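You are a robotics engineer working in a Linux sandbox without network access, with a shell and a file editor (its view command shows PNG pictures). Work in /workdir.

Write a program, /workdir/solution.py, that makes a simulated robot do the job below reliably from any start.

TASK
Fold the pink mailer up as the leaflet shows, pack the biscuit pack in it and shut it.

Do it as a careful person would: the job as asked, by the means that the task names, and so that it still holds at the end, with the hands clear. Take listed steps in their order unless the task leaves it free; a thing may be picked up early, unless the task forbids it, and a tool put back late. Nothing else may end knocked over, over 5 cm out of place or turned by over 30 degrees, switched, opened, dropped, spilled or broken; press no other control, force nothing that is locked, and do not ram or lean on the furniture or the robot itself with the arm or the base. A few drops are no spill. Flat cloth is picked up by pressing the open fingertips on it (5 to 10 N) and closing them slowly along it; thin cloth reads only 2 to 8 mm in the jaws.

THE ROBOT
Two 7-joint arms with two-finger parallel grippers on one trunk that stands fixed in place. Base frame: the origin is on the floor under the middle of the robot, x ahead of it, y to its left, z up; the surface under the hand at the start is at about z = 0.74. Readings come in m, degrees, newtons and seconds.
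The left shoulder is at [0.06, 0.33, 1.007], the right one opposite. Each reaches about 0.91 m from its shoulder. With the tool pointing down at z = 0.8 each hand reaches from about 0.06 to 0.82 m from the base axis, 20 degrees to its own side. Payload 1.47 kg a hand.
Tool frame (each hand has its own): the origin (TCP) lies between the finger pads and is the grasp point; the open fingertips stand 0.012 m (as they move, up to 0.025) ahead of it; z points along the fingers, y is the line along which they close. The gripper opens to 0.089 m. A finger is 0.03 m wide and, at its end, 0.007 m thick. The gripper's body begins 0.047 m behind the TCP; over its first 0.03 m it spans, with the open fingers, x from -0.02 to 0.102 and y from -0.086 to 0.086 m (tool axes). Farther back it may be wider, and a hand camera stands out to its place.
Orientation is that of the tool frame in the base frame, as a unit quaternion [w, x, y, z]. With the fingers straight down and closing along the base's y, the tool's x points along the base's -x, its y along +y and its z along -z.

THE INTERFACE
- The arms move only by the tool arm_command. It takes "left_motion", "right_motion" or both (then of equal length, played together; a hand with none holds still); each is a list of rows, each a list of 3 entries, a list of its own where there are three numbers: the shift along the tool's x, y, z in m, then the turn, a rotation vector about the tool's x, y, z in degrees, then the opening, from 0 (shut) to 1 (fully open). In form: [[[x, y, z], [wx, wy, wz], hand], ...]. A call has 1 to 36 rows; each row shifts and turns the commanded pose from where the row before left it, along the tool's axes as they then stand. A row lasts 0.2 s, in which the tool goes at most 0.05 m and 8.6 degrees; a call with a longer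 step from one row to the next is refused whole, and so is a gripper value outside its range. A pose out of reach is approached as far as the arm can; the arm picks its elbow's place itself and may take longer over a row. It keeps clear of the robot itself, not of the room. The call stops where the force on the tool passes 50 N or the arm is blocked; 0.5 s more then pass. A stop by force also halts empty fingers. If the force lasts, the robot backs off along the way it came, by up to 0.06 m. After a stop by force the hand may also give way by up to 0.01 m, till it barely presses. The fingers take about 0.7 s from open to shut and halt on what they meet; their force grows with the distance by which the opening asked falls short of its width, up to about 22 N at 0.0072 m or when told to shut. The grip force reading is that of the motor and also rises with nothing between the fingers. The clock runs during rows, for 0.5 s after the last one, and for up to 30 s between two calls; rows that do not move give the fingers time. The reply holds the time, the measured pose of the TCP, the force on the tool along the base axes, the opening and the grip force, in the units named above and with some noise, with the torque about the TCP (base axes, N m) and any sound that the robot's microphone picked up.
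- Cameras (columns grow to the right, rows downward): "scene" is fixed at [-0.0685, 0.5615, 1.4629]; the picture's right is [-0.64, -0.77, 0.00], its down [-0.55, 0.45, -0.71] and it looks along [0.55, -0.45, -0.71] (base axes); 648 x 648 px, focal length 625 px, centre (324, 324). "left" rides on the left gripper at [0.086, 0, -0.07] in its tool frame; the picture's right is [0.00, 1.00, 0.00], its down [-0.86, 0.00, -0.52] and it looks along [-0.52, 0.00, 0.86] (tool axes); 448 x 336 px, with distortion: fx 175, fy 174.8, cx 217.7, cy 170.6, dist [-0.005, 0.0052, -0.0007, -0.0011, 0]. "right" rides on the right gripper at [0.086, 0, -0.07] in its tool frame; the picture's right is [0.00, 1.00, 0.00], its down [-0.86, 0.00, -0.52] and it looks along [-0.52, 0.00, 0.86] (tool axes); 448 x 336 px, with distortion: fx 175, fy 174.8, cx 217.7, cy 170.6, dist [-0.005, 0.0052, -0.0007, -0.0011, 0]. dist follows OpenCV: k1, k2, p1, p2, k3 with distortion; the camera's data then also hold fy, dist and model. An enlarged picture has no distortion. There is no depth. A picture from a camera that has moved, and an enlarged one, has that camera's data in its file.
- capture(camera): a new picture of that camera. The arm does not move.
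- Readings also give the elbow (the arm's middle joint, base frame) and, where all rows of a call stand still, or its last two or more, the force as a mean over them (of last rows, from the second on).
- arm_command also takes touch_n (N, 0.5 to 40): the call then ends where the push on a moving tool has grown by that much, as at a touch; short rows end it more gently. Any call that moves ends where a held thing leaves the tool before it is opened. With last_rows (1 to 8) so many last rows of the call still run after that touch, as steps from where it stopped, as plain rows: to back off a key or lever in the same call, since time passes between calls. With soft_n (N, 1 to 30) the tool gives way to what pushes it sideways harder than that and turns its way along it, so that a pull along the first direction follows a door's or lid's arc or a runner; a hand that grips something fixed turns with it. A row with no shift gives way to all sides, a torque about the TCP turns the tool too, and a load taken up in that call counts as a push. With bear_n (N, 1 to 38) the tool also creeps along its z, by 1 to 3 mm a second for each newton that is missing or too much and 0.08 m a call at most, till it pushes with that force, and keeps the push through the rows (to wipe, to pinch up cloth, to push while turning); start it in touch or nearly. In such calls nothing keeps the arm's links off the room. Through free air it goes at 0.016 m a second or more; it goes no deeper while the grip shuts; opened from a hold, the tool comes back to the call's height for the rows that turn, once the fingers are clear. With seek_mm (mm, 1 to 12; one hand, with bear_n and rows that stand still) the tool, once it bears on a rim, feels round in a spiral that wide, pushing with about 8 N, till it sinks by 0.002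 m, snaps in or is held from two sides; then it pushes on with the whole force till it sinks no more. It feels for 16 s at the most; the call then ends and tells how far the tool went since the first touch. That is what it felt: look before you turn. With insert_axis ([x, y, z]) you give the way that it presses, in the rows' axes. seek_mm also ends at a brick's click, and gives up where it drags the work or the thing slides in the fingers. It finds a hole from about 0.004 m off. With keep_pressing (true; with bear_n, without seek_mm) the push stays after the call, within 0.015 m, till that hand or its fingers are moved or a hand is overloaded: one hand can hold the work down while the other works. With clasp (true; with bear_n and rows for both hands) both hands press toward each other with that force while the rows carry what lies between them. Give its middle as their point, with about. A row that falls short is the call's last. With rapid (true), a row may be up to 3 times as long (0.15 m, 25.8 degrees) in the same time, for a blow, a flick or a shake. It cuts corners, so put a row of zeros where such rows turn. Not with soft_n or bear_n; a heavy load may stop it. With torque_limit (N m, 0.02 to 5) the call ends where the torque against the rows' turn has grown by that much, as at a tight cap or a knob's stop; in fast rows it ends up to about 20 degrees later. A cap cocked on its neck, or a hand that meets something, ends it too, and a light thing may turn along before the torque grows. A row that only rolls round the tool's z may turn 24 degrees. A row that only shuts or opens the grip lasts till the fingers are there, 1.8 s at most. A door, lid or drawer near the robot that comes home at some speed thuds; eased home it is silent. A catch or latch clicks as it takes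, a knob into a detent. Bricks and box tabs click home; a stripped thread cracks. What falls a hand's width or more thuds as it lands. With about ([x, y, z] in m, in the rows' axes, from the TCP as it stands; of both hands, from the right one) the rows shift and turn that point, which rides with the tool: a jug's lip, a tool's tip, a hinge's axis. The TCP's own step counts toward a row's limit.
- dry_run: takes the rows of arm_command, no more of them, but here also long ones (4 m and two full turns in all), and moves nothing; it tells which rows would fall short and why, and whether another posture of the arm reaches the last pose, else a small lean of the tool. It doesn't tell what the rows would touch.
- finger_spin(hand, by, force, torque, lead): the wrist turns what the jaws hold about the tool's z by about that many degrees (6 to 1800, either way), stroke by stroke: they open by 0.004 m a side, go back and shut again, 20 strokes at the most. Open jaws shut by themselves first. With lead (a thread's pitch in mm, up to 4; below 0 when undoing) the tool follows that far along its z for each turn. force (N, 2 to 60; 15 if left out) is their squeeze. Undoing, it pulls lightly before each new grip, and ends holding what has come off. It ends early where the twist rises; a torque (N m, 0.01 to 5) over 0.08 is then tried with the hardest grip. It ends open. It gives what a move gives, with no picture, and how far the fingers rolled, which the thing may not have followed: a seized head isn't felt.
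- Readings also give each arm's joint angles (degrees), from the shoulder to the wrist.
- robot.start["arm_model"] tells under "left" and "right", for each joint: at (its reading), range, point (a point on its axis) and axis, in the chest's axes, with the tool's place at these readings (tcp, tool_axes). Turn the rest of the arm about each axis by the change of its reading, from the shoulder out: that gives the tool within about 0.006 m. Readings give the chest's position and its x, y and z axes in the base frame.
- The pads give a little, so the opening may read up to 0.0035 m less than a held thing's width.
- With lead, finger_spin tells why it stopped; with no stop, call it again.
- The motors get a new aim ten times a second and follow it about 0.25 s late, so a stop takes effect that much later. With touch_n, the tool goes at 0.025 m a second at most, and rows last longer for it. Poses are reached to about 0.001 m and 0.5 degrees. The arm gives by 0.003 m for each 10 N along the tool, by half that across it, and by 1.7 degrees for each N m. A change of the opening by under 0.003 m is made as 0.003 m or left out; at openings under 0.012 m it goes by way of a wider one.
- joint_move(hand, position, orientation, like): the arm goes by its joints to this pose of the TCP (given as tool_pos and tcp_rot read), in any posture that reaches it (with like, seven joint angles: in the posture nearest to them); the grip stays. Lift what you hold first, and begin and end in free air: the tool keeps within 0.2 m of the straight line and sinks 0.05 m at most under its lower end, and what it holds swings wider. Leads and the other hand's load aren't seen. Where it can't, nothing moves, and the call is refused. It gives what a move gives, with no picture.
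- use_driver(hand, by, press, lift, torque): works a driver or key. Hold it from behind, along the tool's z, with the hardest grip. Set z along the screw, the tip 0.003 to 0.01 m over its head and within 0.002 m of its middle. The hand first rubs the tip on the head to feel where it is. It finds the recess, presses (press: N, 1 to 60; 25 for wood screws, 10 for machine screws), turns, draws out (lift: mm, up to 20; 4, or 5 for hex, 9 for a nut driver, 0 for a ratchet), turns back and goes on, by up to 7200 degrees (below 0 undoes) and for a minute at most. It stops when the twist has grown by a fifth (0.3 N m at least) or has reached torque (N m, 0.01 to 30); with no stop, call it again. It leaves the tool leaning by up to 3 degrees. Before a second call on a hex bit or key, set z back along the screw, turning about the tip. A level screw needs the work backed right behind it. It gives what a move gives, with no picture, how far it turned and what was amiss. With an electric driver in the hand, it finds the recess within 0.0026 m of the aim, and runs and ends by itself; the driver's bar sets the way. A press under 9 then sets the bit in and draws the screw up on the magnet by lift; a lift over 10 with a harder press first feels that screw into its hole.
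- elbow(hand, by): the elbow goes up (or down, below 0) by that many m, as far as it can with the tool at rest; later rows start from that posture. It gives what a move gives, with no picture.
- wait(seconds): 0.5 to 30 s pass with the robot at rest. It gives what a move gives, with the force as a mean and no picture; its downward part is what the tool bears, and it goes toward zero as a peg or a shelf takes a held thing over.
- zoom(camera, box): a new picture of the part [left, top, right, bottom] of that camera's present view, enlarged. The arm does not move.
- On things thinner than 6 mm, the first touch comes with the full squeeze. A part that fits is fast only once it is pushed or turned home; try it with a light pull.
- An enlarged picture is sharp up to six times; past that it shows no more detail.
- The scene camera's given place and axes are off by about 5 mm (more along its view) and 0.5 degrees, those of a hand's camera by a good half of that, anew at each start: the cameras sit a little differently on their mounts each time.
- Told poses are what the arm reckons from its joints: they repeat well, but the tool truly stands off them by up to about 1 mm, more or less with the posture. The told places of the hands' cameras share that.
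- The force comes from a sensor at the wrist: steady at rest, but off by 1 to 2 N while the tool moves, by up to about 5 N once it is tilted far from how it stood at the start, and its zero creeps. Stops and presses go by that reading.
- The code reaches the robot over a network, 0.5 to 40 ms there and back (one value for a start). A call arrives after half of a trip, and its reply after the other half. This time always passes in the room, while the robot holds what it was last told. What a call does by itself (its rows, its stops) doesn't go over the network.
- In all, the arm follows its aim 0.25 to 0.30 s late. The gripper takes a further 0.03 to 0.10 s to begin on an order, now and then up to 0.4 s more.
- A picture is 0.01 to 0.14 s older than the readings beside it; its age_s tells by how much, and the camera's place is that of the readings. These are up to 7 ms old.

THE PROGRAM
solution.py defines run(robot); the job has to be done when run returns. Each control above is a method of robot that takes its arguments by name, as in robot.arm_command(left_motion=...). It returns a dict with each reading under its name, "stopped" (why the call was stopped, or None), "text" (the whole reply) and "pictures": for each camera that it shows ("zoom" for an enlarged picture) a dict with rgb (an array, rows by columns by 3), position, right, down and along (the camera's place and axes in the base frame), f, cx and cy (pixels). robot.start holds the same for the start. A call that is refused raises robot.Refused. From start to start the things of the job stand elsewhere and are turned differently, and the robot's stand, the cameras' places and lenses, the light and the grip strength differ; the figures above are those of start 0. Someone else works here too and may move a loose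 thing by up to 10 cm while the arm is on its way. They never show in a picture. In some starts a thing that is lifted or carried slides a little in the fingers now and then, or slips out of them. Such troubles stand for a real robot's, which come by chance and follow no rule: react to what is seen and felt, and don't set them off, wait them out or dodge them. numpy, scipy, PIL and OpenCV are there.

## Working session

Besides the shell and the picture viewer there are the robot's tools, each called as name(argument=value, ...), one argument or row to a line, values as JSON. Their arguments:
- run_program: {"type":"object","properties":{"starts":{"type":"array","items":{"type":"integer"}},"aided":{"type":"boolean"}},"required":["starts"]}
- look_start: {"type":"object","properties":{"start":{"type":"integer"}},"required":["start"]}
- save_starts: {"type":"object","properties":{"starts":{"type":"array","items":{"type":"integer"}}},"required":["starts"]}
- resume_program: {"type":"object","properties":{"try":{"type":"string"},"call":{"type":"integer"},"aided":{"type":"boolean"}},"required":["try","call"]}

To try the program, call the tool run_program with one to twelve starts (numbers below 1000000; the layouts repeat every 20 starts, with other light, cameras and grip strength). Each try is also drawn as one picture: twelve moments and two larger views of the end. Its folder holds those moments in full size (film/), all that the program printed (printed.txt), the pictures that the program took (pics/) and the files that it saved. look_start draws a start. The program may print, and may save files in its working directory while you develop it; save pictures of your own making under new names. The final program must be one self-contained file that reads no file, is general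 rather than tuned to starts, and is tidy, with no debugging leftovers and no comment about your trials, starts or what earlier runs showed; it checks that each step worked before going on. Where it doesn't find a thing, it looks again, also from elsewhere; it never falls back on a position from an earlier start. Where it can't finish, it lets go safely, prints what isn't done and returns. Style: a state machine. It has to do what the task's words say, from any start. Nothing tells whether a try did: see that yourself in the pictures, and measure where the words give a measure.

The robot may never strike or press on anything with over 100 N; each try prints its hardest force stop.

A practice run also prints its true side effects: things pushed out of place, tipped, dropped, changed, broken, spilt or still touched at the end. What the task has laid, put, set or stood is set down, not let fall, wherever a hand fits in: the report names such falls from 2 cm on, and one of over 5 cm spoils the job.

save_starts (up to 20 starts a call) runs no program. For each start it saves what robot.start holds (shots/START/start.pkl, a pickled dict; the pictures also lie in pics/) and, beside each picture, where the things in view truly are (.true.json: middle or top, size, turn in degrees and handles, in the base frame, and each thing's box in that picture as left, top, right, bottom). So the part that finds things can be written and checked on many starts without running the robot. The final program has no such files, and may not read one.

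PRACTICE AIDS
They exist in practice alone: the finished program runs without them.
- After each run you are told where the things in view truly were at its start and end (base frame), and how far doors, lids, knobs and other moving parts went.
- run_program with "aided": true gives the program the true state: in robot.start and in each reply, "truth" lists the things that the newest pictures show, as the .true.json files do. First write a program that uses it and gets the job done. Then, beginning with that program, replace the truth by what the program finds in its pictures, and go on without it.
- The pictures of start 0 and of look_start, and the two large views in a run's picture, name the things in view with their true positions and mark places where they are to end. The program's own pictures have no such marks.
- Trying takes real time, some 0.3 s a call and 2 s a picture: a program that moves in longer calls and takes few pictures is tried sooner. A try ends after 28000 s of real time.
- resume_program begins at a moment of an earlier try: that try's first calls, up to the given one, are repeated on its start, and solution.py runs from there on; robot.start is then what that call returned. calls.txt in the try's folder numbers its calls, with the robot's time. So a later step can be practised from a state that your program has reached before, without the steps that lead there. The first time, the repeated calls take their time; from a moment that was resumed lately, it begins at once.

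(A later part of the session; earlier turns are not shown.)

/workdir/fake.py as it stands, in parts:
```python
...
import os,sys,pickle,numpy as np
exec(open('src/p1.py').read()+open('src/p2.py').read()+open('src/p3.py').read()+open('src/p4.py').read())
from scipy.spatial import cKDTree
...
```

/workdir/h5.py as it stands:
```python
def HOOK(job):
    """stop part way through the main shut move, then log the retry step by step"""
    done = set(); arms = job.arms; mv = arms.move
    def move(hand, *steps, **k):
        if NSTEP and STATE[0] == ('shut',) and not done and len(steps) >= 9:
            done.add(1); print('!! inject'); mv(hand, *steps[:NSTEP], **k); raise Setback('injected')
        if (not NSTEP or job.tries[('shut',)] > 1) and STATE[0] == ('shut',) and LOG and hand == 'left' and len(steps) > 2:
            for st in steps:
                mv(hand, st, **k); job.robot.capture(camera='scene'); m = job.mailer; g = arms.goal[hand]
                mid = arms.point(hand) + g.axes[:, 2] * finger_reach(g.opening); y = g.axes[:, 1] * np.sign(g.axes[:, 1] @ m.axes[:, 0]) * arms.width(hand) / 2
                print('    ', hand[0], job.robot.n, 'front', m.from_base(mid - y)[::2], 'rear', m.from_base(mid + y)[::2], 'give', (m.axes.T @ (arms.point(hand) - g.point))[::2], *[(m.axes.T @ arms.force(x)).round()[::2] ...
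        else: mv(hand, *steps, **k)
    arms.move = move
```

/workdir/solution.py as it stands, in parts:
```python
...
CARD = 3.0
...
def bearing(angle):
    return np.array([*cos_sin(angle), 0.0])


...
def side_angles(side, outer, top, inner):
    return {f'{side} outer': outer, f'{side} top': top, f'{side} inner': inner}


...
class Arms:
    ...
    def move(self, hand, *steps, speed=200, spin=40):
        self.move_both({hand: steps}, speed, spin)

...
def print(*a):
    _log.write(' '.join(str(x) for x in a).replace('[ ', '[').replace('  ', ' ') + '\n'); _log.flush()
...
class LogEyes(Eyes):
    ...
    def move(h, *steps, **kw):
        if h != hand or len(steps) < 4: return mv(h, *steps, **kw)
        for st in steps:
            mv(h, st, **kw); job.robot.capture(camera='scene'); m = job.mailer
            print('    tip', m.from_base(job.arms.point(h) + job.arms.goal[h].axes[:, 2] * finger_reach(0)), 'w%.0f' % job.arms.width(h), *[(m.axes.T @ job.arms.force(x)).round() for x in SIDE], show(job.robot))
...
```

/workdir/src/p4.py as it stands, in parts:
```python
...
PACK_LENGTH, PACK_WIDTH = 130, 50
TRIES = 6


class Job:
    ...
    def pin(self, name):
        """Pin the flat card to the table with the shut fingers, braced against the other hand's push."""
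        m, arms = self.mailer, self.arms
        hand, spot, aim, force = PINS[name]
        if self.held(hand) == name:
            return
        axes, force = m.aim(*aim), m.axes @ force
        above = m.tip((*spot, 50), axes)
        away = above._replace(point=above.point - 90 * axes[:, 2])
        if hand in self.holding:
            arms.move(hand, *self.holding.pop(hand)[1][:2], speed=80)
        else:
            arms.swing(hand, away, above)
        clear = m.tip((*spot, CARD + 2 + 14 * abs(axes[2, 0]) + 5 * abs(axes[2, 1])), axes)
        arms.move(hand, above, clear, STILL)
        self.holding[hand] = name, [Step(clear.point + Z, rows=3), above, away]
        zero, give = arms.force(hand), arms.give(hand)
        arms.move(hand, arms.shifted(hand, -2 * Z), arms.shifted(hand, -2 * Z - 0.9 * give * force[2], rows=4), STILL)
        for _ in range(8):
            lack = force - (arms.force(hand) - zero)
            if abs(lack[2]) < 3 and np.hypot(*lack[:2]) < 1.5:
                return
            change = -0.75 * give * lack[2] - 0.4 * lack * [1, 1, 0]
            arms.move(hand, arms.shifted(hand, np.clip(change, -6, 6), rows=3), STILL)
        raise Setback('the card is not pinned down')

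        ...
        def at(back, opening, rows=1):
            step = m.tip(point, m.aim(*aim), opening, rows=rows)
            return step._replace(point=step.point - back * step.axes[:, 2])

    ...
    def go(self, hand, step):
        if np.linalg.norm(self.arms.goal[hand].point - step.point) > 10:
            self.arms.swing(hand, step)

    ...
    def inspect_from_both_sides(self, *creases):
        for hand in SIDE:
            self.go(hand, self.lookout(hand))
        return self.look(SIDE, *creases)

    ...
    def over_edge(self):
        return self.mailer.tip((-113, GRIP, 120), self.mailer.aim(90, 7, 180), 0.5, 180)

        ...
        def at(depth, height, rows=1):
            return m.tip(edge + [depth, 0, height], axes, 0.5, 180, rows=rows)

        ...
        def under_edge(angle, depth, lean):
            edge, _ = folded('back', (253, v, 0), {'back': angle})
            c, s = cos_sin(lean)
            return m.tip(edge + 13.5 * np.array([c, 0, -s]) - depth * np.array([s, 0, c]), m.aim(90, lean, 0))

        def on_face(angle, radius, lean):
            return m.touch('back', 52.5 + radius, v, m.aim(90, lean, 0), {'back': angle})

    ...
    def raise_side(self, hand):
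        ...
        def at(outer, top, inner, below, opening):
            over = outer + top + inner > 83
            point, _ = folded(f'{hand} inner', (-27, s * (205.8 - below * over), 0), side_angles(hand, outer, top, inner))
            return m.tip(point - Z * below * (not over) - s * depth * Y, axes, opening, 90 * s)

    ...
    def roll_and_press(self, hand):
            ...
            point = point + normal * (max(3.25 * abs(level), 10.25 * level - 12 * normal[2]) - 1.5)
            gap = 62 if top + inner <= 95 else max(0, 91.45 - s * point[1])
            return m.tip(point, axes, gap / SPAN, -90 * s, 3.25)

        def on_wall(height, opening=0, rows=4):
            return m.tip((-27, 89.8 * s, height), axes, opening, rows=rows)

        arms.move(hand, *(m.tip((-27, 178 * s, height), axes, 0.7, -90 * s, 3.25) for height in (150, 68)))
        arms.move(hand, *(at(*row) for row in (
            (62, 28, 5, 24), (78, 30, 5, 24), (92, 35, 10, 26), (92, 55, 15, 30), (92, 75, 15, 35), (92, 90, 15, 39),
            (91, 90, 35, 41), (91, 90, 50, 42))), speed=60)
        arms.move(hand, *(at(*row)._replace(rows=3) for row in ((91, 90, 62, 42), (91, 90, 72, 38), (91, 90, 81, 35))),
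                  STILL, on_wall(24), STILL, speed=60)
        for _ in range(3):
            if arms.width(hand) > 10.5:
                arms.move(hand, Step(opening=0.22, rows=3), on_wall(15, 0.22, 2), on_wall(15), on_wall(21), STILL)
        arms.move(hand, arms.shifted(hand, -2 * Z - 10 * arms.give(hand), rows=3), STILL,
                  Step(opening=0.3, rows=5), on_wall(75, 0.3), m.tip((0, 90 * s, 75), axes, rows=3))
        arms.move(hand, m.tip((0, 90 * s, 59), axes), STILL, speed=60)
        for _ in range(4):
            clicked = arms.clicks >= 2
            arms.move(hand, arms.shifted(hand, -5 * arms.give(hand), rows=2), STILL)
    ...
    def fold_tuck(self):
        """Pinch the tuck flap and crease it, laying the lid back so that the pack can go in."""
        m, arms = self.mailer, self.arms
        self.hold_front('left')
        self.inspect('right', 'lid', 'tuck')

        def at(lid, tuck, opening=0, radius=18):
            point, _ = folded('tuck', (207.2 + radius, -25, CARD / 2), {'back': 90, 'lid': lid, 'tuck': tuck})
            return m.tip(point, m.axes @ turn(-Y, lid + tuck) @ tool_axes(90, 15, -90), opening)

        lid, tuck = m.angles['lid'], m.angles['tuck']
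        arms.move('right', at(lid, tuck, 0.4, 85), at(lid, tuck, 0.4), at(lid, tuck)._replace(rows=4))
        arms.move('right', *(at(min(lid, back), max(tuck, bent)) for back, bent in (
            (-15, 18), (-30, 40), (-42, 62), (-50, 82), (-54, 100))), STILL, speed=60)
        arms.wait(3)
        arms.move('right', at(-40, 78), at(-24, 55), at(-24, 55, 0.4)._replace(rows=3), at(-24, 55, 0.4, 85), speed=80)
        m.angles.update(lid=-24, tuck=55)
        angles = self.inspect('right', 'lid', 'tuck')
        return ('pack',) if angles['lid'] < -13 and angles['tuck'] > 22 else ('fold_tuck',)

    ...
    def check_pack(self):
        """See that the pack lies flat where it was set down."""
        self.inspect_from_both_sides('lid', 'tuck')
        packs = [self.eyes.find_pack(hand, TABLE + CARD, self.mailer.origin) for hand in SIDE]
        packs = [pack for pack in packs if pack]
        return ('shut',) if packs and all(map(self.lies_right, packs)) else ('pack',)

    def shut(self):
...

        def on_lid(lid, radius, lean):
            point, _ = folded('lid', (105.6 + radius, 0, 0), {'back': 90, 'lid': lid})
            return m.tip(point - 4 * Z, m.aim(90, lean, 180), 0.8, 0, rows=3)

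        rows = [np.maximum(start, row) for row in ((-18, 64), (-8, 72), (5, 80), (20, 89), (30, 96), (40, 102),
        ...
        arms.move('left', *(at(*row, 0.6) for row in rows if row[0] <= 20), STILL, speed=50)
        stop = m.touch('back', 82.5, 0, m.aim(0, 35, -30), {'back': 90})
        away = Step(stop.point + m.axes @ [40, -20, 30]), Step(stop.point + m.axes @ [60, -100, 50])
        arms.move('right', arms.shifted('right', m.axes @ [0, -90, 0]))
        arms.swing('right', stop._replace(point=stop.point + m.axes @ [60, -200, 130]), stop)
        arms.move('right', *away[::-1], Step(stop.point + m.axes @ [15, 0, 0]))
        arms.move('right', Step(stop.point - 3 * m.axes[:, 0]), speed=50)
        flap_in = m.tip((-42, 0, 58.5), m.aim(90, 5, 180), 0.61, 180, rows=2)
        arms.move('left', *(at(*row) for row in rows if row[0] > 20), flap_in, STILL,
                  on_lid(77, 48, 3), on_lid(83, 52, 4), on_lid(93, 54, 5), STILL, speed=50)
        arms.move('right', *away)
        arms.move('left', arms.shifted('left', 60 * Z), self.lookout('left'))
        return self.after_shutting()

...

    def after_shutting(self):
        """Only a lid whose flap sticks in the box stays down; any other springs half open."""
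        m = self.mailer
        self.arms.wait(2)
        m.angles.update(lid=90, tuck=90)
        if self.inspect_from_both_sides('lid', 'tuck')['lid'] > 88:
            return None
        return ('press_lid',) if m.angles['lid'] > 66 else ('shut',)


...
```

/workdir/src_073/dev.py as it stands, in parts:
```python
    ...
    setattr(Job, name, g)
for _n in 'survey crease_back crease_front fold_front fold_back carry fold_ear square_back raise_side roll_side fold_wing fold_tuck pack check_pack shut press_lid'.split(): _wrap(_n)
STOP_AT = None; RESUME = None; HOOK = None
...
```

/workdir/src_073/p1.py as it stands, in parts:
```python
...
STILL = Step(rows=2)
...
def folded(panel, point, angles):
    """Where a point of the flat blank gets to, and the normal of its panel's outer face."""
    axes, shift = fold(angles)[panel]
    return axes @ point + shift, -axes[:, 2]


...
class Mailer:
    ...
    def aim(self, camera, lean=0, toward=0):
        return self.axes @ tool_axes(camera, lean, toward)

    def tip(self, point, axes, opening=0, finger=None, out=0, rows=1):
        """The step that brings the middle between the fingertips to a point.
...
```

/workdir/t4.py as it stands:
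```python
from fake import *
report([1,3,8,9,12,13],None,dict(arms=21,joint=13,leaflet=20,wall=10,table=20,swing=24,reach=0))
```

```bash
cd /workdir && cut -c1-140 runs/078_start163/log.txt
```

```text
== shut call 389 t=792
 look 391 433 192 -26 e[0.3 -0.7 -0.6] 2445/518 L=-26-1 T=55+3
!! inject
Setback in "shut": injected
 search True 410 430 195 -27 e[-1.5 -0.1 -0.1] 883/85 B=91-2 F=89+3 LO=90+1 LW=94+30 L=38+4 RO=90+4 RW=96+2 T=61+0
 look 416 430 195 -27 e[0.8 -1.2 -0.1] 2759/490 RW=96+0 T=61+3 LW=94+1 B=91+1 F=89+0 L=38-1 LO=90-0 RO=90+1
== shut call 420 t=865
 look 426 430 195 -27 e[0.7 -1.2 -0.1] 2730/490 L=38-1 T=61+3
   l 437 front [-35.9 129.9] rear [-5.1 134.8] give [-0.1 0.2] [-0. 0.] [0. -1.] du-2 428 195 -27 t0 B=91 F=89 LBE=90 LFE=90 LI=98 LO=90 LT=
   l 439 front [-35.2 126.3] rear [-4.3 131.2] give [-0.7 0.3] [-1. 1.] [1. -1.] du-2 428 195 -27 t0 T=72
   l 441 front [-33.2 122.8] rear [-2.4 127.7] give [-0.5 0.4] [-2. 2.] [1. -0.] du-2 428 195 -27 t0 T=82
   l 443 front [-30.8 119.4] rear [ 0.3 124.3] give [-0.6 0.7] [-2. 3.] [2. -1.] du-2 428 195 -27 t1 T=91
   l 445 front [-28.7 117.2] rear [ 2.4 122.1] give [-0.8 1.1] [-3. 3.] [3. -1.] du-2 429 195 -27 t1 L=41 T=98
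   l 447 front [-29.1 109.7] rear [ 1.9 115.2] give [-0.7 0.7] [-3. 4.] [3. -1.] du-2 429 195 -27 t2 L=46 T=106
   l 449 front [-35.9 90.6] rear [-1.2 97.9] give [-2.2 0.3] [-5. 3.] [4. -1.] du-2 429 195 -27 t2 L=57 T=113
   l 451 front [-38.3 75.4] rear [2.1 83.9] give [-2.1 -0. ] [-6. 3.] [5. -1.] du2 432 193 -27 t0 L=65 T=117
   l 453 front [-39.7 61.9] rear [4.5 71.3] give [-2.7 -1.1] [-6. 2.] [5. -1.] du2 432 193 -27 t0 L=73
   l 455 front [-43.6 61.9] rear [13.5 66.9] give [-0.  3.6] [-6. 8.] [5. -1.] du2 432 193 -27 t0 T=113
   l 457 front [-43.5 61.9] rear [13.6 66.9] give [0. 3.6] [-6. 8.] [5. -1.] du2 432 193 -27 t0 
   l 459 front [-63.7 61.1] rear [7.7 64.9] give [1.4 2. ] [2. 3.] [-0. -1.] du-6 425 197 -27 t0 L=74 T=101
   l 461 front [-68.8 55.1] rear [2.5 60.1] give [1.2 1.7] [1. 4.] [0. -1.] du-10 422 199 -27 t0 L=82 T=97
   l 463 front [-69.9 47.2] rear [1.9 53.5] give [2.9 4.2] [1. 8.] [0. -1.] du-10 422 199 -27 t0 L=91 T=88
   l 465 front [-69.9 47.2] rear [1.9 53.5] give [2.9 4.2] [1. 8.] [-0. -1.] du-10 422 199 -27 t0 
 look 472 421 199 -27 e[3.4 -0.4 -0.7] 2089/548 L=91-1 T=88-6?
The mailer is folded, packed and shut.
end t=929 421 199 -27 t0 
```

```bash
cd /workdir && python - <<'E'
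s=open('src/p4.py').read()
s=s.replace("""        def on_lid(lid, radius, lean):
            point, _ = folded('lid', (105.6 + radius, 0, 0), {'back': 90, 'lid': lid})
            return m.tip(point - 4 * Z, m.aim(90, lean, 180), 0.8, 0, rows=3)
""","""        def on_lid(lid):
            point, _ = folded('lid', (105.6 + 47, 0, 0), {'back': 90, 'lid': lid})
            return m.tip(point - 4 * Z, m.aim(90, 3, 180), 0.9, 0, rows=3)
""")
s=s.replace("""flap_in, STILL,
                  on_lid(77, 48, 3), on_lid(83, 52, 4), on_lid(93, 54, 5), STILL, speed=50)
""","""flap_in, STILL,
                  *map(on_lid, (77, 85, 95)), STILL, speed=50)
""")
s=s.replace("""        self.inspect_from_both_sides('lid', 'tuck')
        start = m.angles['lid'], m.angles['tuck']
""","""        if self.inspect_from_both_sides('lid', 'tuck')['lid'] > LID_CAUGHT:
            return ('check_lid',)
        start = m.angles['lid'], m.angles['tuck']
""")
s=s.replace("return self.after_shutting()","return ('check_lid',)")
s=s.replace("def after_shutting(self):","def check_lid(self):")
s=s.replace("m.angles['lid'] > 66 else","m.angles['lid'] > LID_CAUGHT else")
s=s.replace("TRIES = 6\n","LID_CAUGHT = 66\nTRIES = 6\n")
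open('src/p4.py','w').write(s)
s=open('src/dev.py').read()
s=s.replace("shut press_lid'","shut press_lid check_lid'")
open('src/dev.py','w').write(s)
E
./B "$(cat h5.py)" 'NSTEP=0; LOG=1' 'RESUME="/workdir/runs/073_start163/s389.pkl"' 'STOP_AT=lambda s,j: j.tries[s]>2'
```

```text
(no output)
```

resume_program(
  try="073_start163",
  call=389,
  aided=true,
)

```text
start 163: the program ran to its end; ended at 854 s after 53 calls; force stops 0; side effects: none; picture: runs/079_start163/film.png
truly, at the start (base frame, m): pink mailer middle [0.411, 0.172, 0.741], turned -96.0 degrees; biscuit pack middle [0.588, -0.084, 0.75], turned 129.0 degrees; pink mailer inside top [0.415, 0.172, 0.743], turned -96.0 degrees; pink mailer right inner wall middle [0.393, -0.006, 0.741], turned to 0.0 degrees (shut 90.0, open 0.0); pink mailer right wall top middle [0.396, 0.023, 0.741], turned to 0.0 degrees (shut 90.0, open 0.0); pink mailer right back ear middle [0.477, 0.052, 0.741], turned to 0.0 degrees (shut 90.0, open 0.0); pink mailer right outer wall middle [0.399, 0.053, 0.741], turned to -0.0 degrees (shut 90.0, open 0.0); pink mailer right lid wing middle [0.557, 0.055, 0.741], turned to 0.0 degrees (shut 90.0, open 0.0); pink mailer right front ear middle [0.323, 0.068, 0.741], turned to -0.0 degrees (shut 90.0, open 0.0); pink mailer left wall top middle [0.426, 0.321, 0.741], turned to 0.0 degrees (shut 90.0, open 0.0); pink mailer left outer wall middle [0.423, 0.291, 0.741], turned to -0.0 degrees (shut 90.0, open 0.0); pink mailer left inner wall middle [0.429, 0.35, 0.741], turned to 0.0 degrees (shut 90.0, open 0.0); pink mailer left front ear middle [0.345, 0.292, 0.741], turned to -0.0 degrees (shut 90.0, open 0.0); pink mailer back wall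 middle [0.49, 0.164, 0.741], turned to -0.0 degrees (shut 90.0, open 0.0); pink mailer left back ear middle [0.5, 0.276, 0.741], turned to 0.0 degrees (shut 90.0, open 0.0); pink mailer lid middle [0.567, 0.156, 0.741], turned to -0.0 degrees (shut 90.0, open 0.0)
truly, at the end (base frame, m): pink mailer middle [0.427, 0.196, 0.741], turned -117.0 degrees; biscuit pack middle [0.423, 0.2, 0.753], turned 63.0 degrees; pink mailer inside top [0.43, 0.194, 0.743], turned -117.0 degrees; pink mailer left wall top middle [0.467, 0.276, 0.795], turned to 81.3 degrees (shut 90.0, open 0.0); pink mailer left front ear middle [0.441, 0.29, 0.767], turned to 89.4 degrees (shut 90.0, open 0.0); pink mailer left outer wall middle [0.469, 0.279, 0.768], turned to 89.5 degrees (shut 90.0, open 0.0); pink mailer left inner wall middle [0.466, 0.273, 0.77], turned to 97.8 degrees (shut 90.0, open 0.0); pink mailer left lid wing middle [0.463, 0.267, 0.773], turned to 94.1 degrees (shut 90.0, open 0.0); pink mailer front wall middle [0.379, 0.22, 0.768], turned to 89.1 degrees (shut 90.0, open 0.0); pink mailer tuck flap middle [0.382, 0.218, 0.767], turned to 88.3 degrees (shut 90.0, open 0.0); pink mailer lid middle [0.427, 0.196, 0.792], turned to 91.3 degrees (shut 90.0, open 0.0); pink mailer right wall top middle [0.386, 0.115, 0.795], turned to 80.9 degrees (shut 90.0, open 0.0); pink mailer right outer wall middle [0.384, 0.112, 0.768], turned to 89.5 degrees (shut 90.0, open 0.0); pink mailer right inner wall middle [0.387, 0.119, 0.77], turned to 98.3 degrees (shut 90.0, open 0.0); pink mailer right lid wing middle [0.391, 0.124, 0.773], turned to 96.0 degrees (shut 90.0, open 0.0); pink mailer right front ear middle [0.359, 0.129, 0.767], turned to 89.4 degrees (shut 90.0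, open 0.0)
truly, parts that move: pink mailer right inner wall turns from 90 (shut) to 0 (open) degrees: 0 at the start, 0 to 98.3 on the way, 98.3 at the end; pink mailer right wall top turns from 90 (shut) to 0 (open) degrees: 0 at the start, 0 to 80.9 on the way, 80.9 at the end; pink mailer right back ear turns from 90 (shut) to 0 (open) degrees: 0 at the start, 0 to 89.4 on the way, 89.4 at the end; pink mailer right outer wall turns from 90 (shut) to 0 (open) degrees: -0 at the start, -0 to 89.5 on the way, 89.5 at the end; pink mailer right lid wing turns from 90 (shut) to 0 (open) degrees: 0 at the start, 0 to 96 on the way, 96 at the end; pink mailer right front ear turns from 90 (shut) to 0 (open) degrees: -0 at the start, -0 to 89.5 on the way, 89.4 at the end; pink mailer left wall top turns from 90 (shut) to 0 (open) degrees: 0 at the start, 0 to 81.3 on the way, 81.3 at the end; pink mailer left outer wall turns from 90 (shut) to 0 (open) degrees: -0 at the start, -0 to 89.5 on the way, 89.5 at the end
```

```bash
cd /workdir && cut -c1-140 runs/079_start163/log.txt | tail -12; ./B "$(cat h5.py)" 'NSTEP=7; LOG=1' 'RESUME="/workdir/runs/073_start163/s389.pkl"' 'STOP_AT=lambda s,j: j.tries[s]>2'
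```

```text
   l 417 front [-39.9 74.5] rear [0.5 83. ] give [-3.6 -0.9] [-7. 3.] [6. -0.] du2 435 191 -27 t0 L=67 T=116
   l 419 front [-42.2 61.4] rear [4.3 71.3] give [-4. -1.3] [-6. 2.] [6. -0.] du2 435 191 -27 t0 L=74 T=115
   l 421 front [-45.2 60.2] rear [11.9 65.2] give [-1.6 1.9] [-6. 7.] [5. -0.] du2 435 191 -27 t0 T=110
   l 423 front [-45.  60.2] rear [11.5 65.2] give [-1.7 1.9] [-6. 7.] [6. -0.] du2 435 191 -27 t0 
   l 425 front [-72.5 59.5] rear [7.9 63.7] give [0.6 1. ] [0. 3.] [-0. -0.] du-7 427 196 -27 t0 T=100
   l 427 front [-72.6 54.6] rear [8.6 58.9] give [2.1 2.7] [1. 4.] [-0. -0.] du-7 427 196 -27 t0 L=82 T=96
   l 429 front [-72.3 47.7] rear [9.1 52. ] give [2.8 4. ] [1. 6.] [-0. -1.] du-7 427 196 -27 t0 L=91 T=88
   l 431 front [-72.2 47.7] rear [9.2 52. ] give [2.8 4. ] [1. 6.] [0. -1.] du-7 427 196 -27 t0 
== check_lid call 433 t=834
 look 438 427 196 -27 e[0.1 -1.1 -0.4] 2895/336 L=91+2 T=88-1?
The mailer is folded, packed and shut.
end t=854 427 196 -27 t0 
```

resume_program(
  try="073_start163",
  call=389,
  aided=true,
)

```text
start 163: the program ran to its end; ended at 946 s after 88 calls; force stops 0; side effects: none; picture: runs/080_start163/film.png
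truly, at the start (base frame, m): pink mailer middle [0.411, 0.172, 0.741], turned -96.0 degrees; biscuit pack middle [0.588, -0.084, 0.75], turned 129.0 degrees; pink mailer inside top [0.415, 0.172, 0.743], turned -96.0 degrees; pink mailer right inner wall middle [0.393, -0.006, 0.741], turned to 0.0 degrees (shut 90.0, open 0.0); pink mailer right wall top middle [0.396, 0.023, 0.741], turned to 0.0 degrees (shut 90.0, open 0.0); pink mailer right back ear middle [0.477, 0.052, 0.741], turned to 0.0 degrees (shut 90.0, open 0.0); pink mailer right outer wall middle [0.399, 0.053, 0.741], turned to -0.0 degrees (shut 90.0, open 0.0); pink mailer right lid wing middle [0.557, 0.055, 0.741], turned to 0.0 degrees (shut 90.0, open 0.0); pink mailer right front ear middle [0.323, 0.068, 0.741], turned to -0.0 degrees (shut 90.0, open 0.0); pink mailer left wall top middle [0.426, 0.321, 0.741], turned to 0.0 degrees (shut 90.0, open 0.0); pink mailer left outer wall middle [0.423, 0.291, 0.741], turned to -0.0 degrees (shut 90.0, open 0.0); pink mailer left inner wall middle [0.429, 0.35, 0.741], turned to 0.0 degrees (shut 90.0, open 0.0); pink mailer left front ear middle [0.345, 0.292, 0.741], turned to -0.0 degrees (shut 90.0, open 0.0); pink mailer back wall middle [0.49, 0.164, 0.741], turned to -0.0 degrees (shut 90.0, open 0.0); pink mailer left back ear middle [0.5, 0.276, 0.741], turned to 0.0 degrees (shut 90.0, open 0.0); pink mailer lid middle [0.567, 0.156, 0.741], turned to -0.0 degrees (shut 90.0, open 0.0)
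truly, at the end (base frame, m): pink mailer middle [0.423, 0.198, 0.741], turned -117.0 degrees; biscuit pack middle [0.419, 0.203, 0.753], turned 63.0 degrees; pink mailer inside top [0.427, 0.196, 0.743], turned -117.0 degrees; pink mailer left wall top middle [0.464, 0.278, 0.795], turned to 81.3 degrees (shut 90.0, open 0.0); pink mailer left front ear middle [0.437, 0.292, 0.767], turned to 89.4 degrees (shut 90.0, open 0.0); pink mailer left outer wall middle [0.465, 0.281, 0.768], turned to 89.5 degrees (shut 90.0, open 0.0); pink mailer left inner wall middle [0.462, 0.275, 0.77], turned to 97.8 degrees (shut 90.0, open 0.0); pink mailer left lid wing middle [0.46, 0.27, 0.773], turned to 94.1 degrees (shut 90.0, open 0.0); pink mailer front wall middle [0.376, 0.222, 0.768], turned to 89.2 degrees (shut 90.0, open 0.0); pink mailer tuck flap middle [0.379, 0.22, 0.767], turned to 88.2 degrees (shut 90.0, open 0.0); pink mailer lid middle [0.423, 0.198, 0.792], turned to 91.3 degrees (shut 90.0, open 0.0); pink mailer right wall top middle [0.383, 0.117, 0.795], turned to 80.9 degrees (shut 90.0, open 0.0); pink mailer right outer wall middle [0.381, 0.114, 0.768], turned to 89.5 degrees (shut 90.0, open 0.0); pink mailer right inner wall middle [0.384, 0.121, 0.77], turned to 98.2 degrees (shut 90.0, open 0.0); pink mailer right lid wing middle [0.388, 0.126, 0.773], turned to 96.0 degrees (shut 90.0, open 0.0); pink mailer right front ear middle [0.356, 0.131, 0.767], turned to 89.5 degrees (shut 90.0, open 0.0)
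truly, parts that move: pink mailer right inner wall turns from 90 (shut) to 0 (open) degrees: 0 at the start, 0 to 98.3 on the way, 98.2 at the end; pink mailer right wall top turns from 90 (shut) to 0 (open) degrees: 0 at the start, 0 to 80.9 on the way, 80.9 at the end; pink mailer right back ear turns from 90 (shut) to 0 (open) degrees: 0 at the start, 0 to 89.4 on the way, 89.4 at the end; pink mailer right outer wall turns from 90 (shut) to 0 (open) degrees: -0 at the start, -0 to 89.5 on the way, 89.5 at the end; pink mailer right lid wing turns from 90 (shut) to 0 (open) degrees: 0 at the start, 0 to 96 on the way, 96 at the end; pink mailer right front ear turns from 90 (shut) to 0 (open) degrees: -0 at the start, -0 to 89.5 on the way, 89.5 at the end; pink mailer left wall top turns from 90 (shut) to 0 (open) degrees: 0 at the start, 0 to 81.3 on the way, 81.3 at the end; pink mailer left outer wall turns from 90 (shut) to 0 (open) degrees: -0 at the start, -0 to 89.5 on the way, 89.5 at the end
```

```bash
cd /workdir && cut -c1-140 runs/080_start163/log.txt
```

```text
== shut call 389 t=792
 look 391 433 192 -26 e[0.3 -0.7 -0.6] 2433/530 L=-26-1 T=55+3
!! inject
Setback in "shut": injected
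 STOP 402 stopped in row 3 (left hand): the held thing left the tool; the commanded pose is now the measured one
 search True 411 430 195 -26 e[-3.7 1. -0.8] 863/78 B=91-2 F=89+2 LO=90+1 LW=94+18 L=40+4 RO=90+4 RW=96+2 T=61-0
 look 417 430 195 -26 e[0.8 -1.1 -0.8] 2656/408 RW=96+0 LW=94+1 B=91+1 T=61+2 RO=90+1 LO=90+0 L=40-1 F=89+0
== shut call 421 t=882
 look 427 430 195 -26 e[0.8 -1.2 -0.9] 2503/494 L=40-1 T=61+3
   l 438 front [-38.1 127.1] rear [-7.3 132.3] give [-0.  0.8] [-1. 1.] [0. -0.] du-3 428 195 -26 t0 B=91 F=89 LBE=90 LFE=90 LI=98 LO=90 LT=
   l 440 front [-37.2 122.7] rear [-6.5 127.9] give [-0.6 0.1] [-2. 2.] [1. -0.] du-3 428 195 -27 t0 T=74
   l 442 front [-35.2 119.7] rear [-4.2 125. ] give [-0.4 0.6] [-2. 2.] [2. -1.] du-3 428 195 -27 t0 T=83
   l 444 front [-33. 116.] rear [-2. 121.3] give [-0.8 0.6] [-3. 2.] [2. -1.] du-3 428 195 -27 t1 L=42 T=92
   l 446 front [-30.8 113.9] rear [ 0.3 119.2] give [-1.1 1. ] [-3. 3.] [3. -1.] du-3 428 195 -27 t2 T=98
   l 448 front [-29.5 109.9] rear [ 1.5 115.4] give [-1.1 0.9] [-4. 4.] [3. -1.] du-3 428 195 -27 t2 L=46 T=105
   l 450 front [-35.5 91.4] rear [-0.7 98.7] give [-1.7 1.1] [-5. 3.] [4. -1.] du-2 429 195 -27 t3 L=58 T=112
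   l 452 front [-38.4 75.2] rear [1.6 83.7] give [-2.4 -0.2] [-5. 3.] [5. -1.] du1 431 193 -27 t0 L=65 T=118
   l 454 front [-39.9 62.5] rear [4.4 71.9] give [-2.9 -0.5] [-6. 2.] [5. -1.] du2 432 193 -27 t0 L=73
   l 456 front [-43.9 61.8] rear [13.2 66.8] give [-0.4 3.5] [-6. 8.] [5. -1.] du1 431 193 -27 t0 T=113
   l 458 front [-43.8 61.8] rear [13.3 66.8] give [-0.3 3.5] [-6. 8.] [5. -1.] du1 431 193 -27 t0 
   l 460 front [-71.9 60.6] rear [8.8 64.8] give [1.3 2.1] [1. 4.] [-0. -1.] du-7 424 197 -27 t0 T=101
   l 462 front [-73.1 54.4] rear [8.1 58.7] give [1.6 2.5] [1. 4.] [0. -1.] du-7 424 197 -27 t0 L=83 T=96
   l 464 front [-72.4 48.2] rear [9. 52.5] give [2.7 4.5] [2. 7.] [0. -1.] du-7 424 197 -27 t0 L=91 T=88
   l 466 front [-72.5 48.2] rear [8.9 52.5] give [2.5 4.5] [2. 7.] [-0. -1.] du-7 424 197 -27 t0 
== check_lid call 468 t=926
 look 473 423 198 -27 e[0.6 -0.9 -0.2] 2755/459 L=91+2 T=88-1?
The mailer is folded, packed and shut.
end t=946 423 198 -27 t0 
```

```bash
cd /workdir; cat > F <<'E'
#!/bin/bash
# final build
cd /workdir; python - <<'P'
parts=[open(f'src/p{i}.py').read().strip('\n') for i in (1,2,3,4)]
open('solution.py','w').write('\n\n\n'.join(parts)+'\n')
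P
python -m py_compile solution.py
E
chmod +x F; ./F; python -m pyflakes solution.py 2>&1 | head; python -m pycodestyle --max-line-length=120 solution.py 2>&1 | head -3; awk 'length>120{print FNR": "length}' solution.py; wc solution.py; python - <<'E'
import ast,re,collections
src=open('/workdir/solution.py').read(); t=ast.parse(src)
words=collections.Counter(re.findall(r'[A-Za-z_]\w*',src))
for n in ast.walk(t):
    names=[]
    if isinstance(n,(ast.FunctionDef,ast.ClassDef)): names=[n.name]
    if isinstance(n,ast.Name) and isinstance(n.ctx,ast.Store): names=[n.id]
    for x in names:
        if words[x]<2: print('unused',x,n.lineno)
# unused locals and args
for f in ast.walk(t):
    if isinstance(f,ast.FunctionDef):
        st={n.id for n in ast.walk(f) if isinstance(n,ast.Name) and isinstance(n.ctx,ast.Store)}|{a.arg for a in f.args.args}
        ld={n.id for n in ast.walk(f) if isinstance(n,ast.Name) and isinstance(n.ctx,ast.Load)}
        if st-ld-{'_'}: print(f.name,st-ld-{'_'})
E
```

```text
python3.13: No module named pyflakes
python3.13: No module named pycodestyle
1283: 122
1326: 121
 1473  8671 72853 solution.py
slide {'row'}
```

```bash
cd /workdir && sed -n 425,460p src/p4.py; sed -n '1283p;1326p' solution.py
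```

```text
    def fold_back(self):
        """Get under the raised lid end, push it over and fold the back wall well past upright."""
        m, arms, v = self.mailer, self.arms, -35
        self.pin('right side')
        self.let_go('left')

        def under_edge(angle, depth, lean):
            edge, _ = folded('back', (253, v, 0), {'back': angle})
            c, s = cos_sin(lean)
            return m.tip(edge + 13.5 * np.array([c, 0, -s]) - depth * np.array([s, 0, c]), m.aim(90, lean, 0))

        def on_face(angle, radius, lean):
            return m.touch('back', 52.5 + radius, v, m.aim(90, lean, 0), {'back': angle})

        start, beside = under_edge(12, 28, 8), m.tip((150, 190, 200), m.aim(90, 10, 90))
        behind = start.point + 8 * m.axes[:, 0]
        if m.angles['back'] < 28:
            arms.move('left', m.tip((40, 80, 150), m.aim(90, 15, 0)))
        else:
            arms.swing('left', beside)
            arms.move('left', m.tip((240, 150, 170), start.axes))
        arms.move('left', start._replace(point=behind + 140 * Z), Step(behind), start)
        arms.move('left', *(under_edge(*row) for row in (
            (22, 26, 10), (32, 24, 14), (42, 21, 18), (52, 18, 20), (62, 15, 20))), *(on_face(*row) for row in (
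                (72, 186, 22), (84, 184, 30), (96, 175, 38), (106, 130, 40), (114, 80, 40), (122, 42, 38),
                (134, 42, 32))), speed=120)
        arms.move('left', on_face(146, 42, 30), on_face(154, 42, 30), on_face(162, 42, 30), STILL, speed=30)
        arms.wait(8)
        arms.move('left', *(on_face(angle, 42, lean) for angle, lean in (
            (145, 30), (130, 34), (115, 38), (100, 42), (85, 45))), m.tip((110, v, 50), m.aim(90, 45, 0)), speed=60)
        arms.move('left', m.tip((150, v, 90), m.aim(90, 25, 0)), beside)
        arms.swing('left', m.tip((30, 190, 215), m.aim(130)))
        m.angles.update({'back': 86, 'left back ear': -15, 'right back ear': -15})
        return ('carry',) if self.look(SIDE, 'front', 'back', 'lid')['back'] > 78 else ('fold_back',)

            point, _ = folded(f'{hand} inner', (-27, s * (205.8 - below * over), 0), side_angles(hand, outer, top, inner))
            point, normal = folded(f'{hand} inner', (-27, s * (153.1 + radius), 0), side_angles(hand, outer, top, inner))
```

```bash
cd /workdir && cp src/p4.py /tmp/p4_before.py && python - <<'E'
s=open('src/p4.py').read()
def rep(a,b):
    global s
    assert s.count(a)==1,(s.count(a),a)
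    s=s.replace(a,b)
rep("""        arms.move('left', *(under_edge(*row) for row in (
            (22, 26, 10), (32, 24, 14), (42, 21, 18), (52, 18, 20), (62, 15, 20))), *(on_face(*row) for row in (
                (72, 186, 22), (84, 184, 30), (96, 175, 38), (106, 130, 40), (114, 80, 40), (122, 42, 38),
                (134, 42, 32))), speed=120)
""","""        lift = [under_edge(*row) for row in ((22, 26, 10), (32, 24, 14), (42, 21, 18), (52, 18, 20), (62, 15, 20))]
        push = [on_face(*row) for row in ((72, 186, 22), (84, 184, 30), (96, 175, 38), (106, 130, 40),
                                          (114, 80, 40), (122, 42, 38), (134, 42, 32))]
        arms.move('left', *lift, *push, speed=120)
""")
rep("""        arms.move('left', *(on_face(angle, 42, lean) for angle, lean in (
            (145, 30), (130, 34), (115, 38), (100, 42), (85, 45))), m.tip((110, v, 50), m.aim(90, 45, 0)), speed=60)
""","""        ease = [on_face(angle, 42, lean) for angle, lean in ((145, 30), (130, 34), (115, 38), (100, 42), (85, 45))]
        arms.move('left', *ease, m.tip((110, v, 50), m.aim(90, 45, 0)), speed=60)
""")
rep("""            over = outer + top + inner > 83
            point, _ = folded(f'{hand} inner', (-27, s * (205.8 - below * over), 0), side_angles(hand, outer, top, inner))
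""","""            angles, over = side_angles(hand, outer, top, inner), outer + top + inner > 83
            point, _ = folded(f'{hand} inner', (-27, s * (205.8 - below * over), 0), angles)
""")
rep("""            point, normal = folded(f'{hand} inner', (-27, s * (153.1 + radius), 0), side_angles(hand, outer, top, inner))
""","""            angles = side_angles(hand, outer, top, inner)
            point, normal = folded(f'{hand} inner', (-27, s * (153.1 + radius), 0), angles)
""")
rep("""        arms.move(hand, *(at(*row) for row in (
            (62, 28, 5, 24), (78, 30, 5, 24), (92, 35, 10, 26), (92, 55, 15, 30), (92, 75, 15, 35), (92, 90, 15, 39),
            (91, 90, 35, 41), (91, 90, 50, 42))), speed=60)
        arms.move(hand, *(at(*row)._replace(rows=3) for row in ((91, 90, 62, 42), (91, 90, 72, 38), (91, 90, 81, 35))),
                  STILL, on_wall(24), STILL, speed=60)
""","""        roll = [at(*row) for row in ((62, 28, 5, 24), (78, 30, 5, 24), (92, 35, 10, 26), (92, 55, 15, 30),
                                     (92, 75, 15, 35), (92, 90, 15, 39), (91, 90, 35, 41), (91, 90, 50, 42))]
        squeeze = [at(91, 90, inner, radius)._replace(rows=3) for inner, radius in ((62, 42), (72, 38), (81, 35))]
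        arms.move(hand, *roll, speed=60)
        arms.move(hand, *squeeze, STILL, on_wall(24), STILL, speed=60)
""")
rep("""        arms.move('right', *(at(min(lid, back), max(tuck, bent)) for back, bent in (
            (-15, 18), (-30, 40), (-42, 62), (-50, 82), (-54, 100))), STILL, speed=60)
""","""        rows = (-15, 18), (-30, 40), (-42, 62), (-50, 82), (-54, 100)
        arms.move('right', *(at(min(lid, back), max(tuck, bent)) for back, bent in rows), STILL, speed=60)
""")
rep("""        m, arms = self.mailer, self.arms
        self.pin('left of base')
        self.go('right', self.over_edge())
""","""        m, arms = self.mailer, self.arms
        self.pin('left of base')
        self.go('right', self.over_edge())
""")
open('src/p4.py','w').write(s)
E
./F; awk 'length>120{print FNR": "length}' solution.py; export OMP_NUM_THREADS=1; python t4.py; sed -n 1,30p src/p4.py
```

```text
# ---------------------------------------------------------------- the job

SEARCH_MIDDLE = (380, 130, 0)
WORK_X_RANGE, WORK_Y, WORK_HEADING = (390, 455), 205, -26
POSTS = [{'left': ((400, 470, 1000), 140), 'right': ((400, -150, 1020), 130)},
         {'left': ((330, 330, 1070), 150), 'right': ((340, -110, 1050), 185)},
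         {'left': ((480, 430, 1050), 90), 'right': ((470, -40, 1060), 100)}]
Pin = namedtuple('Pin', 'hand spot aim force')
PINS = {'back wall': Pin('left', (72, -58), (-35, 40, 55), (4, 0, 25)),
        'base': Pin('left', (16, -56), (-35, 40, 55), (5, 0, 27)),
        'left of base': Pin('left', (20, 64), (-25, 38, 65), (0, 0, 28)),
        'right side': Pin('right', (-8, -124), (90, 45, -90), (0, 0, 28))}
Hold = namedtuple('Hold', 'point aim opening width')
FRONT_HOLDS = {'left': Hold((-52.5, 50, 24), (90, 20, 90), 0.35, CARD),
               'right': Hold((-52.5, -72, 20), (90, 8, -90), 0.45, CARD)}
SIDE_HOLD = Hold((-27, -89.8, 24), (180,), 0.4, 9.5)
GRIP = -66
GIVE = np.array([0.9, 0.9, 0.45])
PACK_LENGTH, PACK_WIDTH = 130, 50
LID_CAUGHT = 66
TRIES = 6


class Job:
    """The state machine. A state does one step, checks it and returns the state to go on with."""

    def __init__(self, robot):
        self.robot = robot
        self.arms = Arms(robot)
        self.eyes = Eyes(robot, self.arms)
```

```bash
cd /workdir && python - <<'E'
s=open('src/p4.py').read()
head=s[:s.index('class Job:')]
new='''# ---------------------------------------------------------------- the job

SEARCH_MIDDLE = (380, 130, 0)
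WORK_X_RANGE, WORK_Y, WORK_HEADING = (390, 455), 205, -26

# Places high over the table to park the hands and to search from, each with its camera's bearing.
POSTS = [{'left': ((400, 470, 1000), 140), 'right': ((400, -150, 1020), 130)},
         {'left': ((330, 330, 1070), 150), 'right': ((340, -110, 1050), 185)},
         {'left': ((480, 430, 1050), 90), 'right': ((470, -40, 1060), 100)}]

# Ways to keep the card still, in the mailer's frame; an aim is what tool_axes takes.
Pin = namedtuple('Pin', 'hand spot aim force')
PINS = {'back wall': Pin('left', (72, -58), (-35, 40, 55), (4, 0, 25)),
        'base': Pin('left', (16, -56), (-35, 40, 55), (5, 0, 27)),
        'left of base': Pin('left', (20, 64), (-25, 38, 65), (0, 0, 28)),
        'right side': Pin('right', (-8, -124), (90, 45, -90), (0, 0, 28))}
Hold = namedtuple('Hold', 'point aim opening width')
FRONT_HOLDS = {'left': Hold((-52.5, 50, 24), (90, 20, 90), 0.35, CARD),
               'right': Hold((-52.5, -72, 20), (90, 8, -90), 0.45, CARD)}
SIDE_HOLD = Hold((-27, -89.8, 24), (180,), 0.4, 9.5)

GRIP = -66  # where along the front edge the right hand works
GIVE = np.array([0.9, 0.9, 0.45])  # how far a finger and the card yield to a newton
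LID_CAUGHT = 66  # from this angle of the lid on, its flap is inside the box
PACK_LENGTH, PACK_WIDTH = 130, 50
TRIES = 6


'''
open('src/p4.py','w').write(s.replace(head,new))
E
./F; rm -rf src_081; cp -r src src_081; md5sum solution.py
```

```text
59433edb438c238c6d9c7c653ef3ec34  solution.py
```

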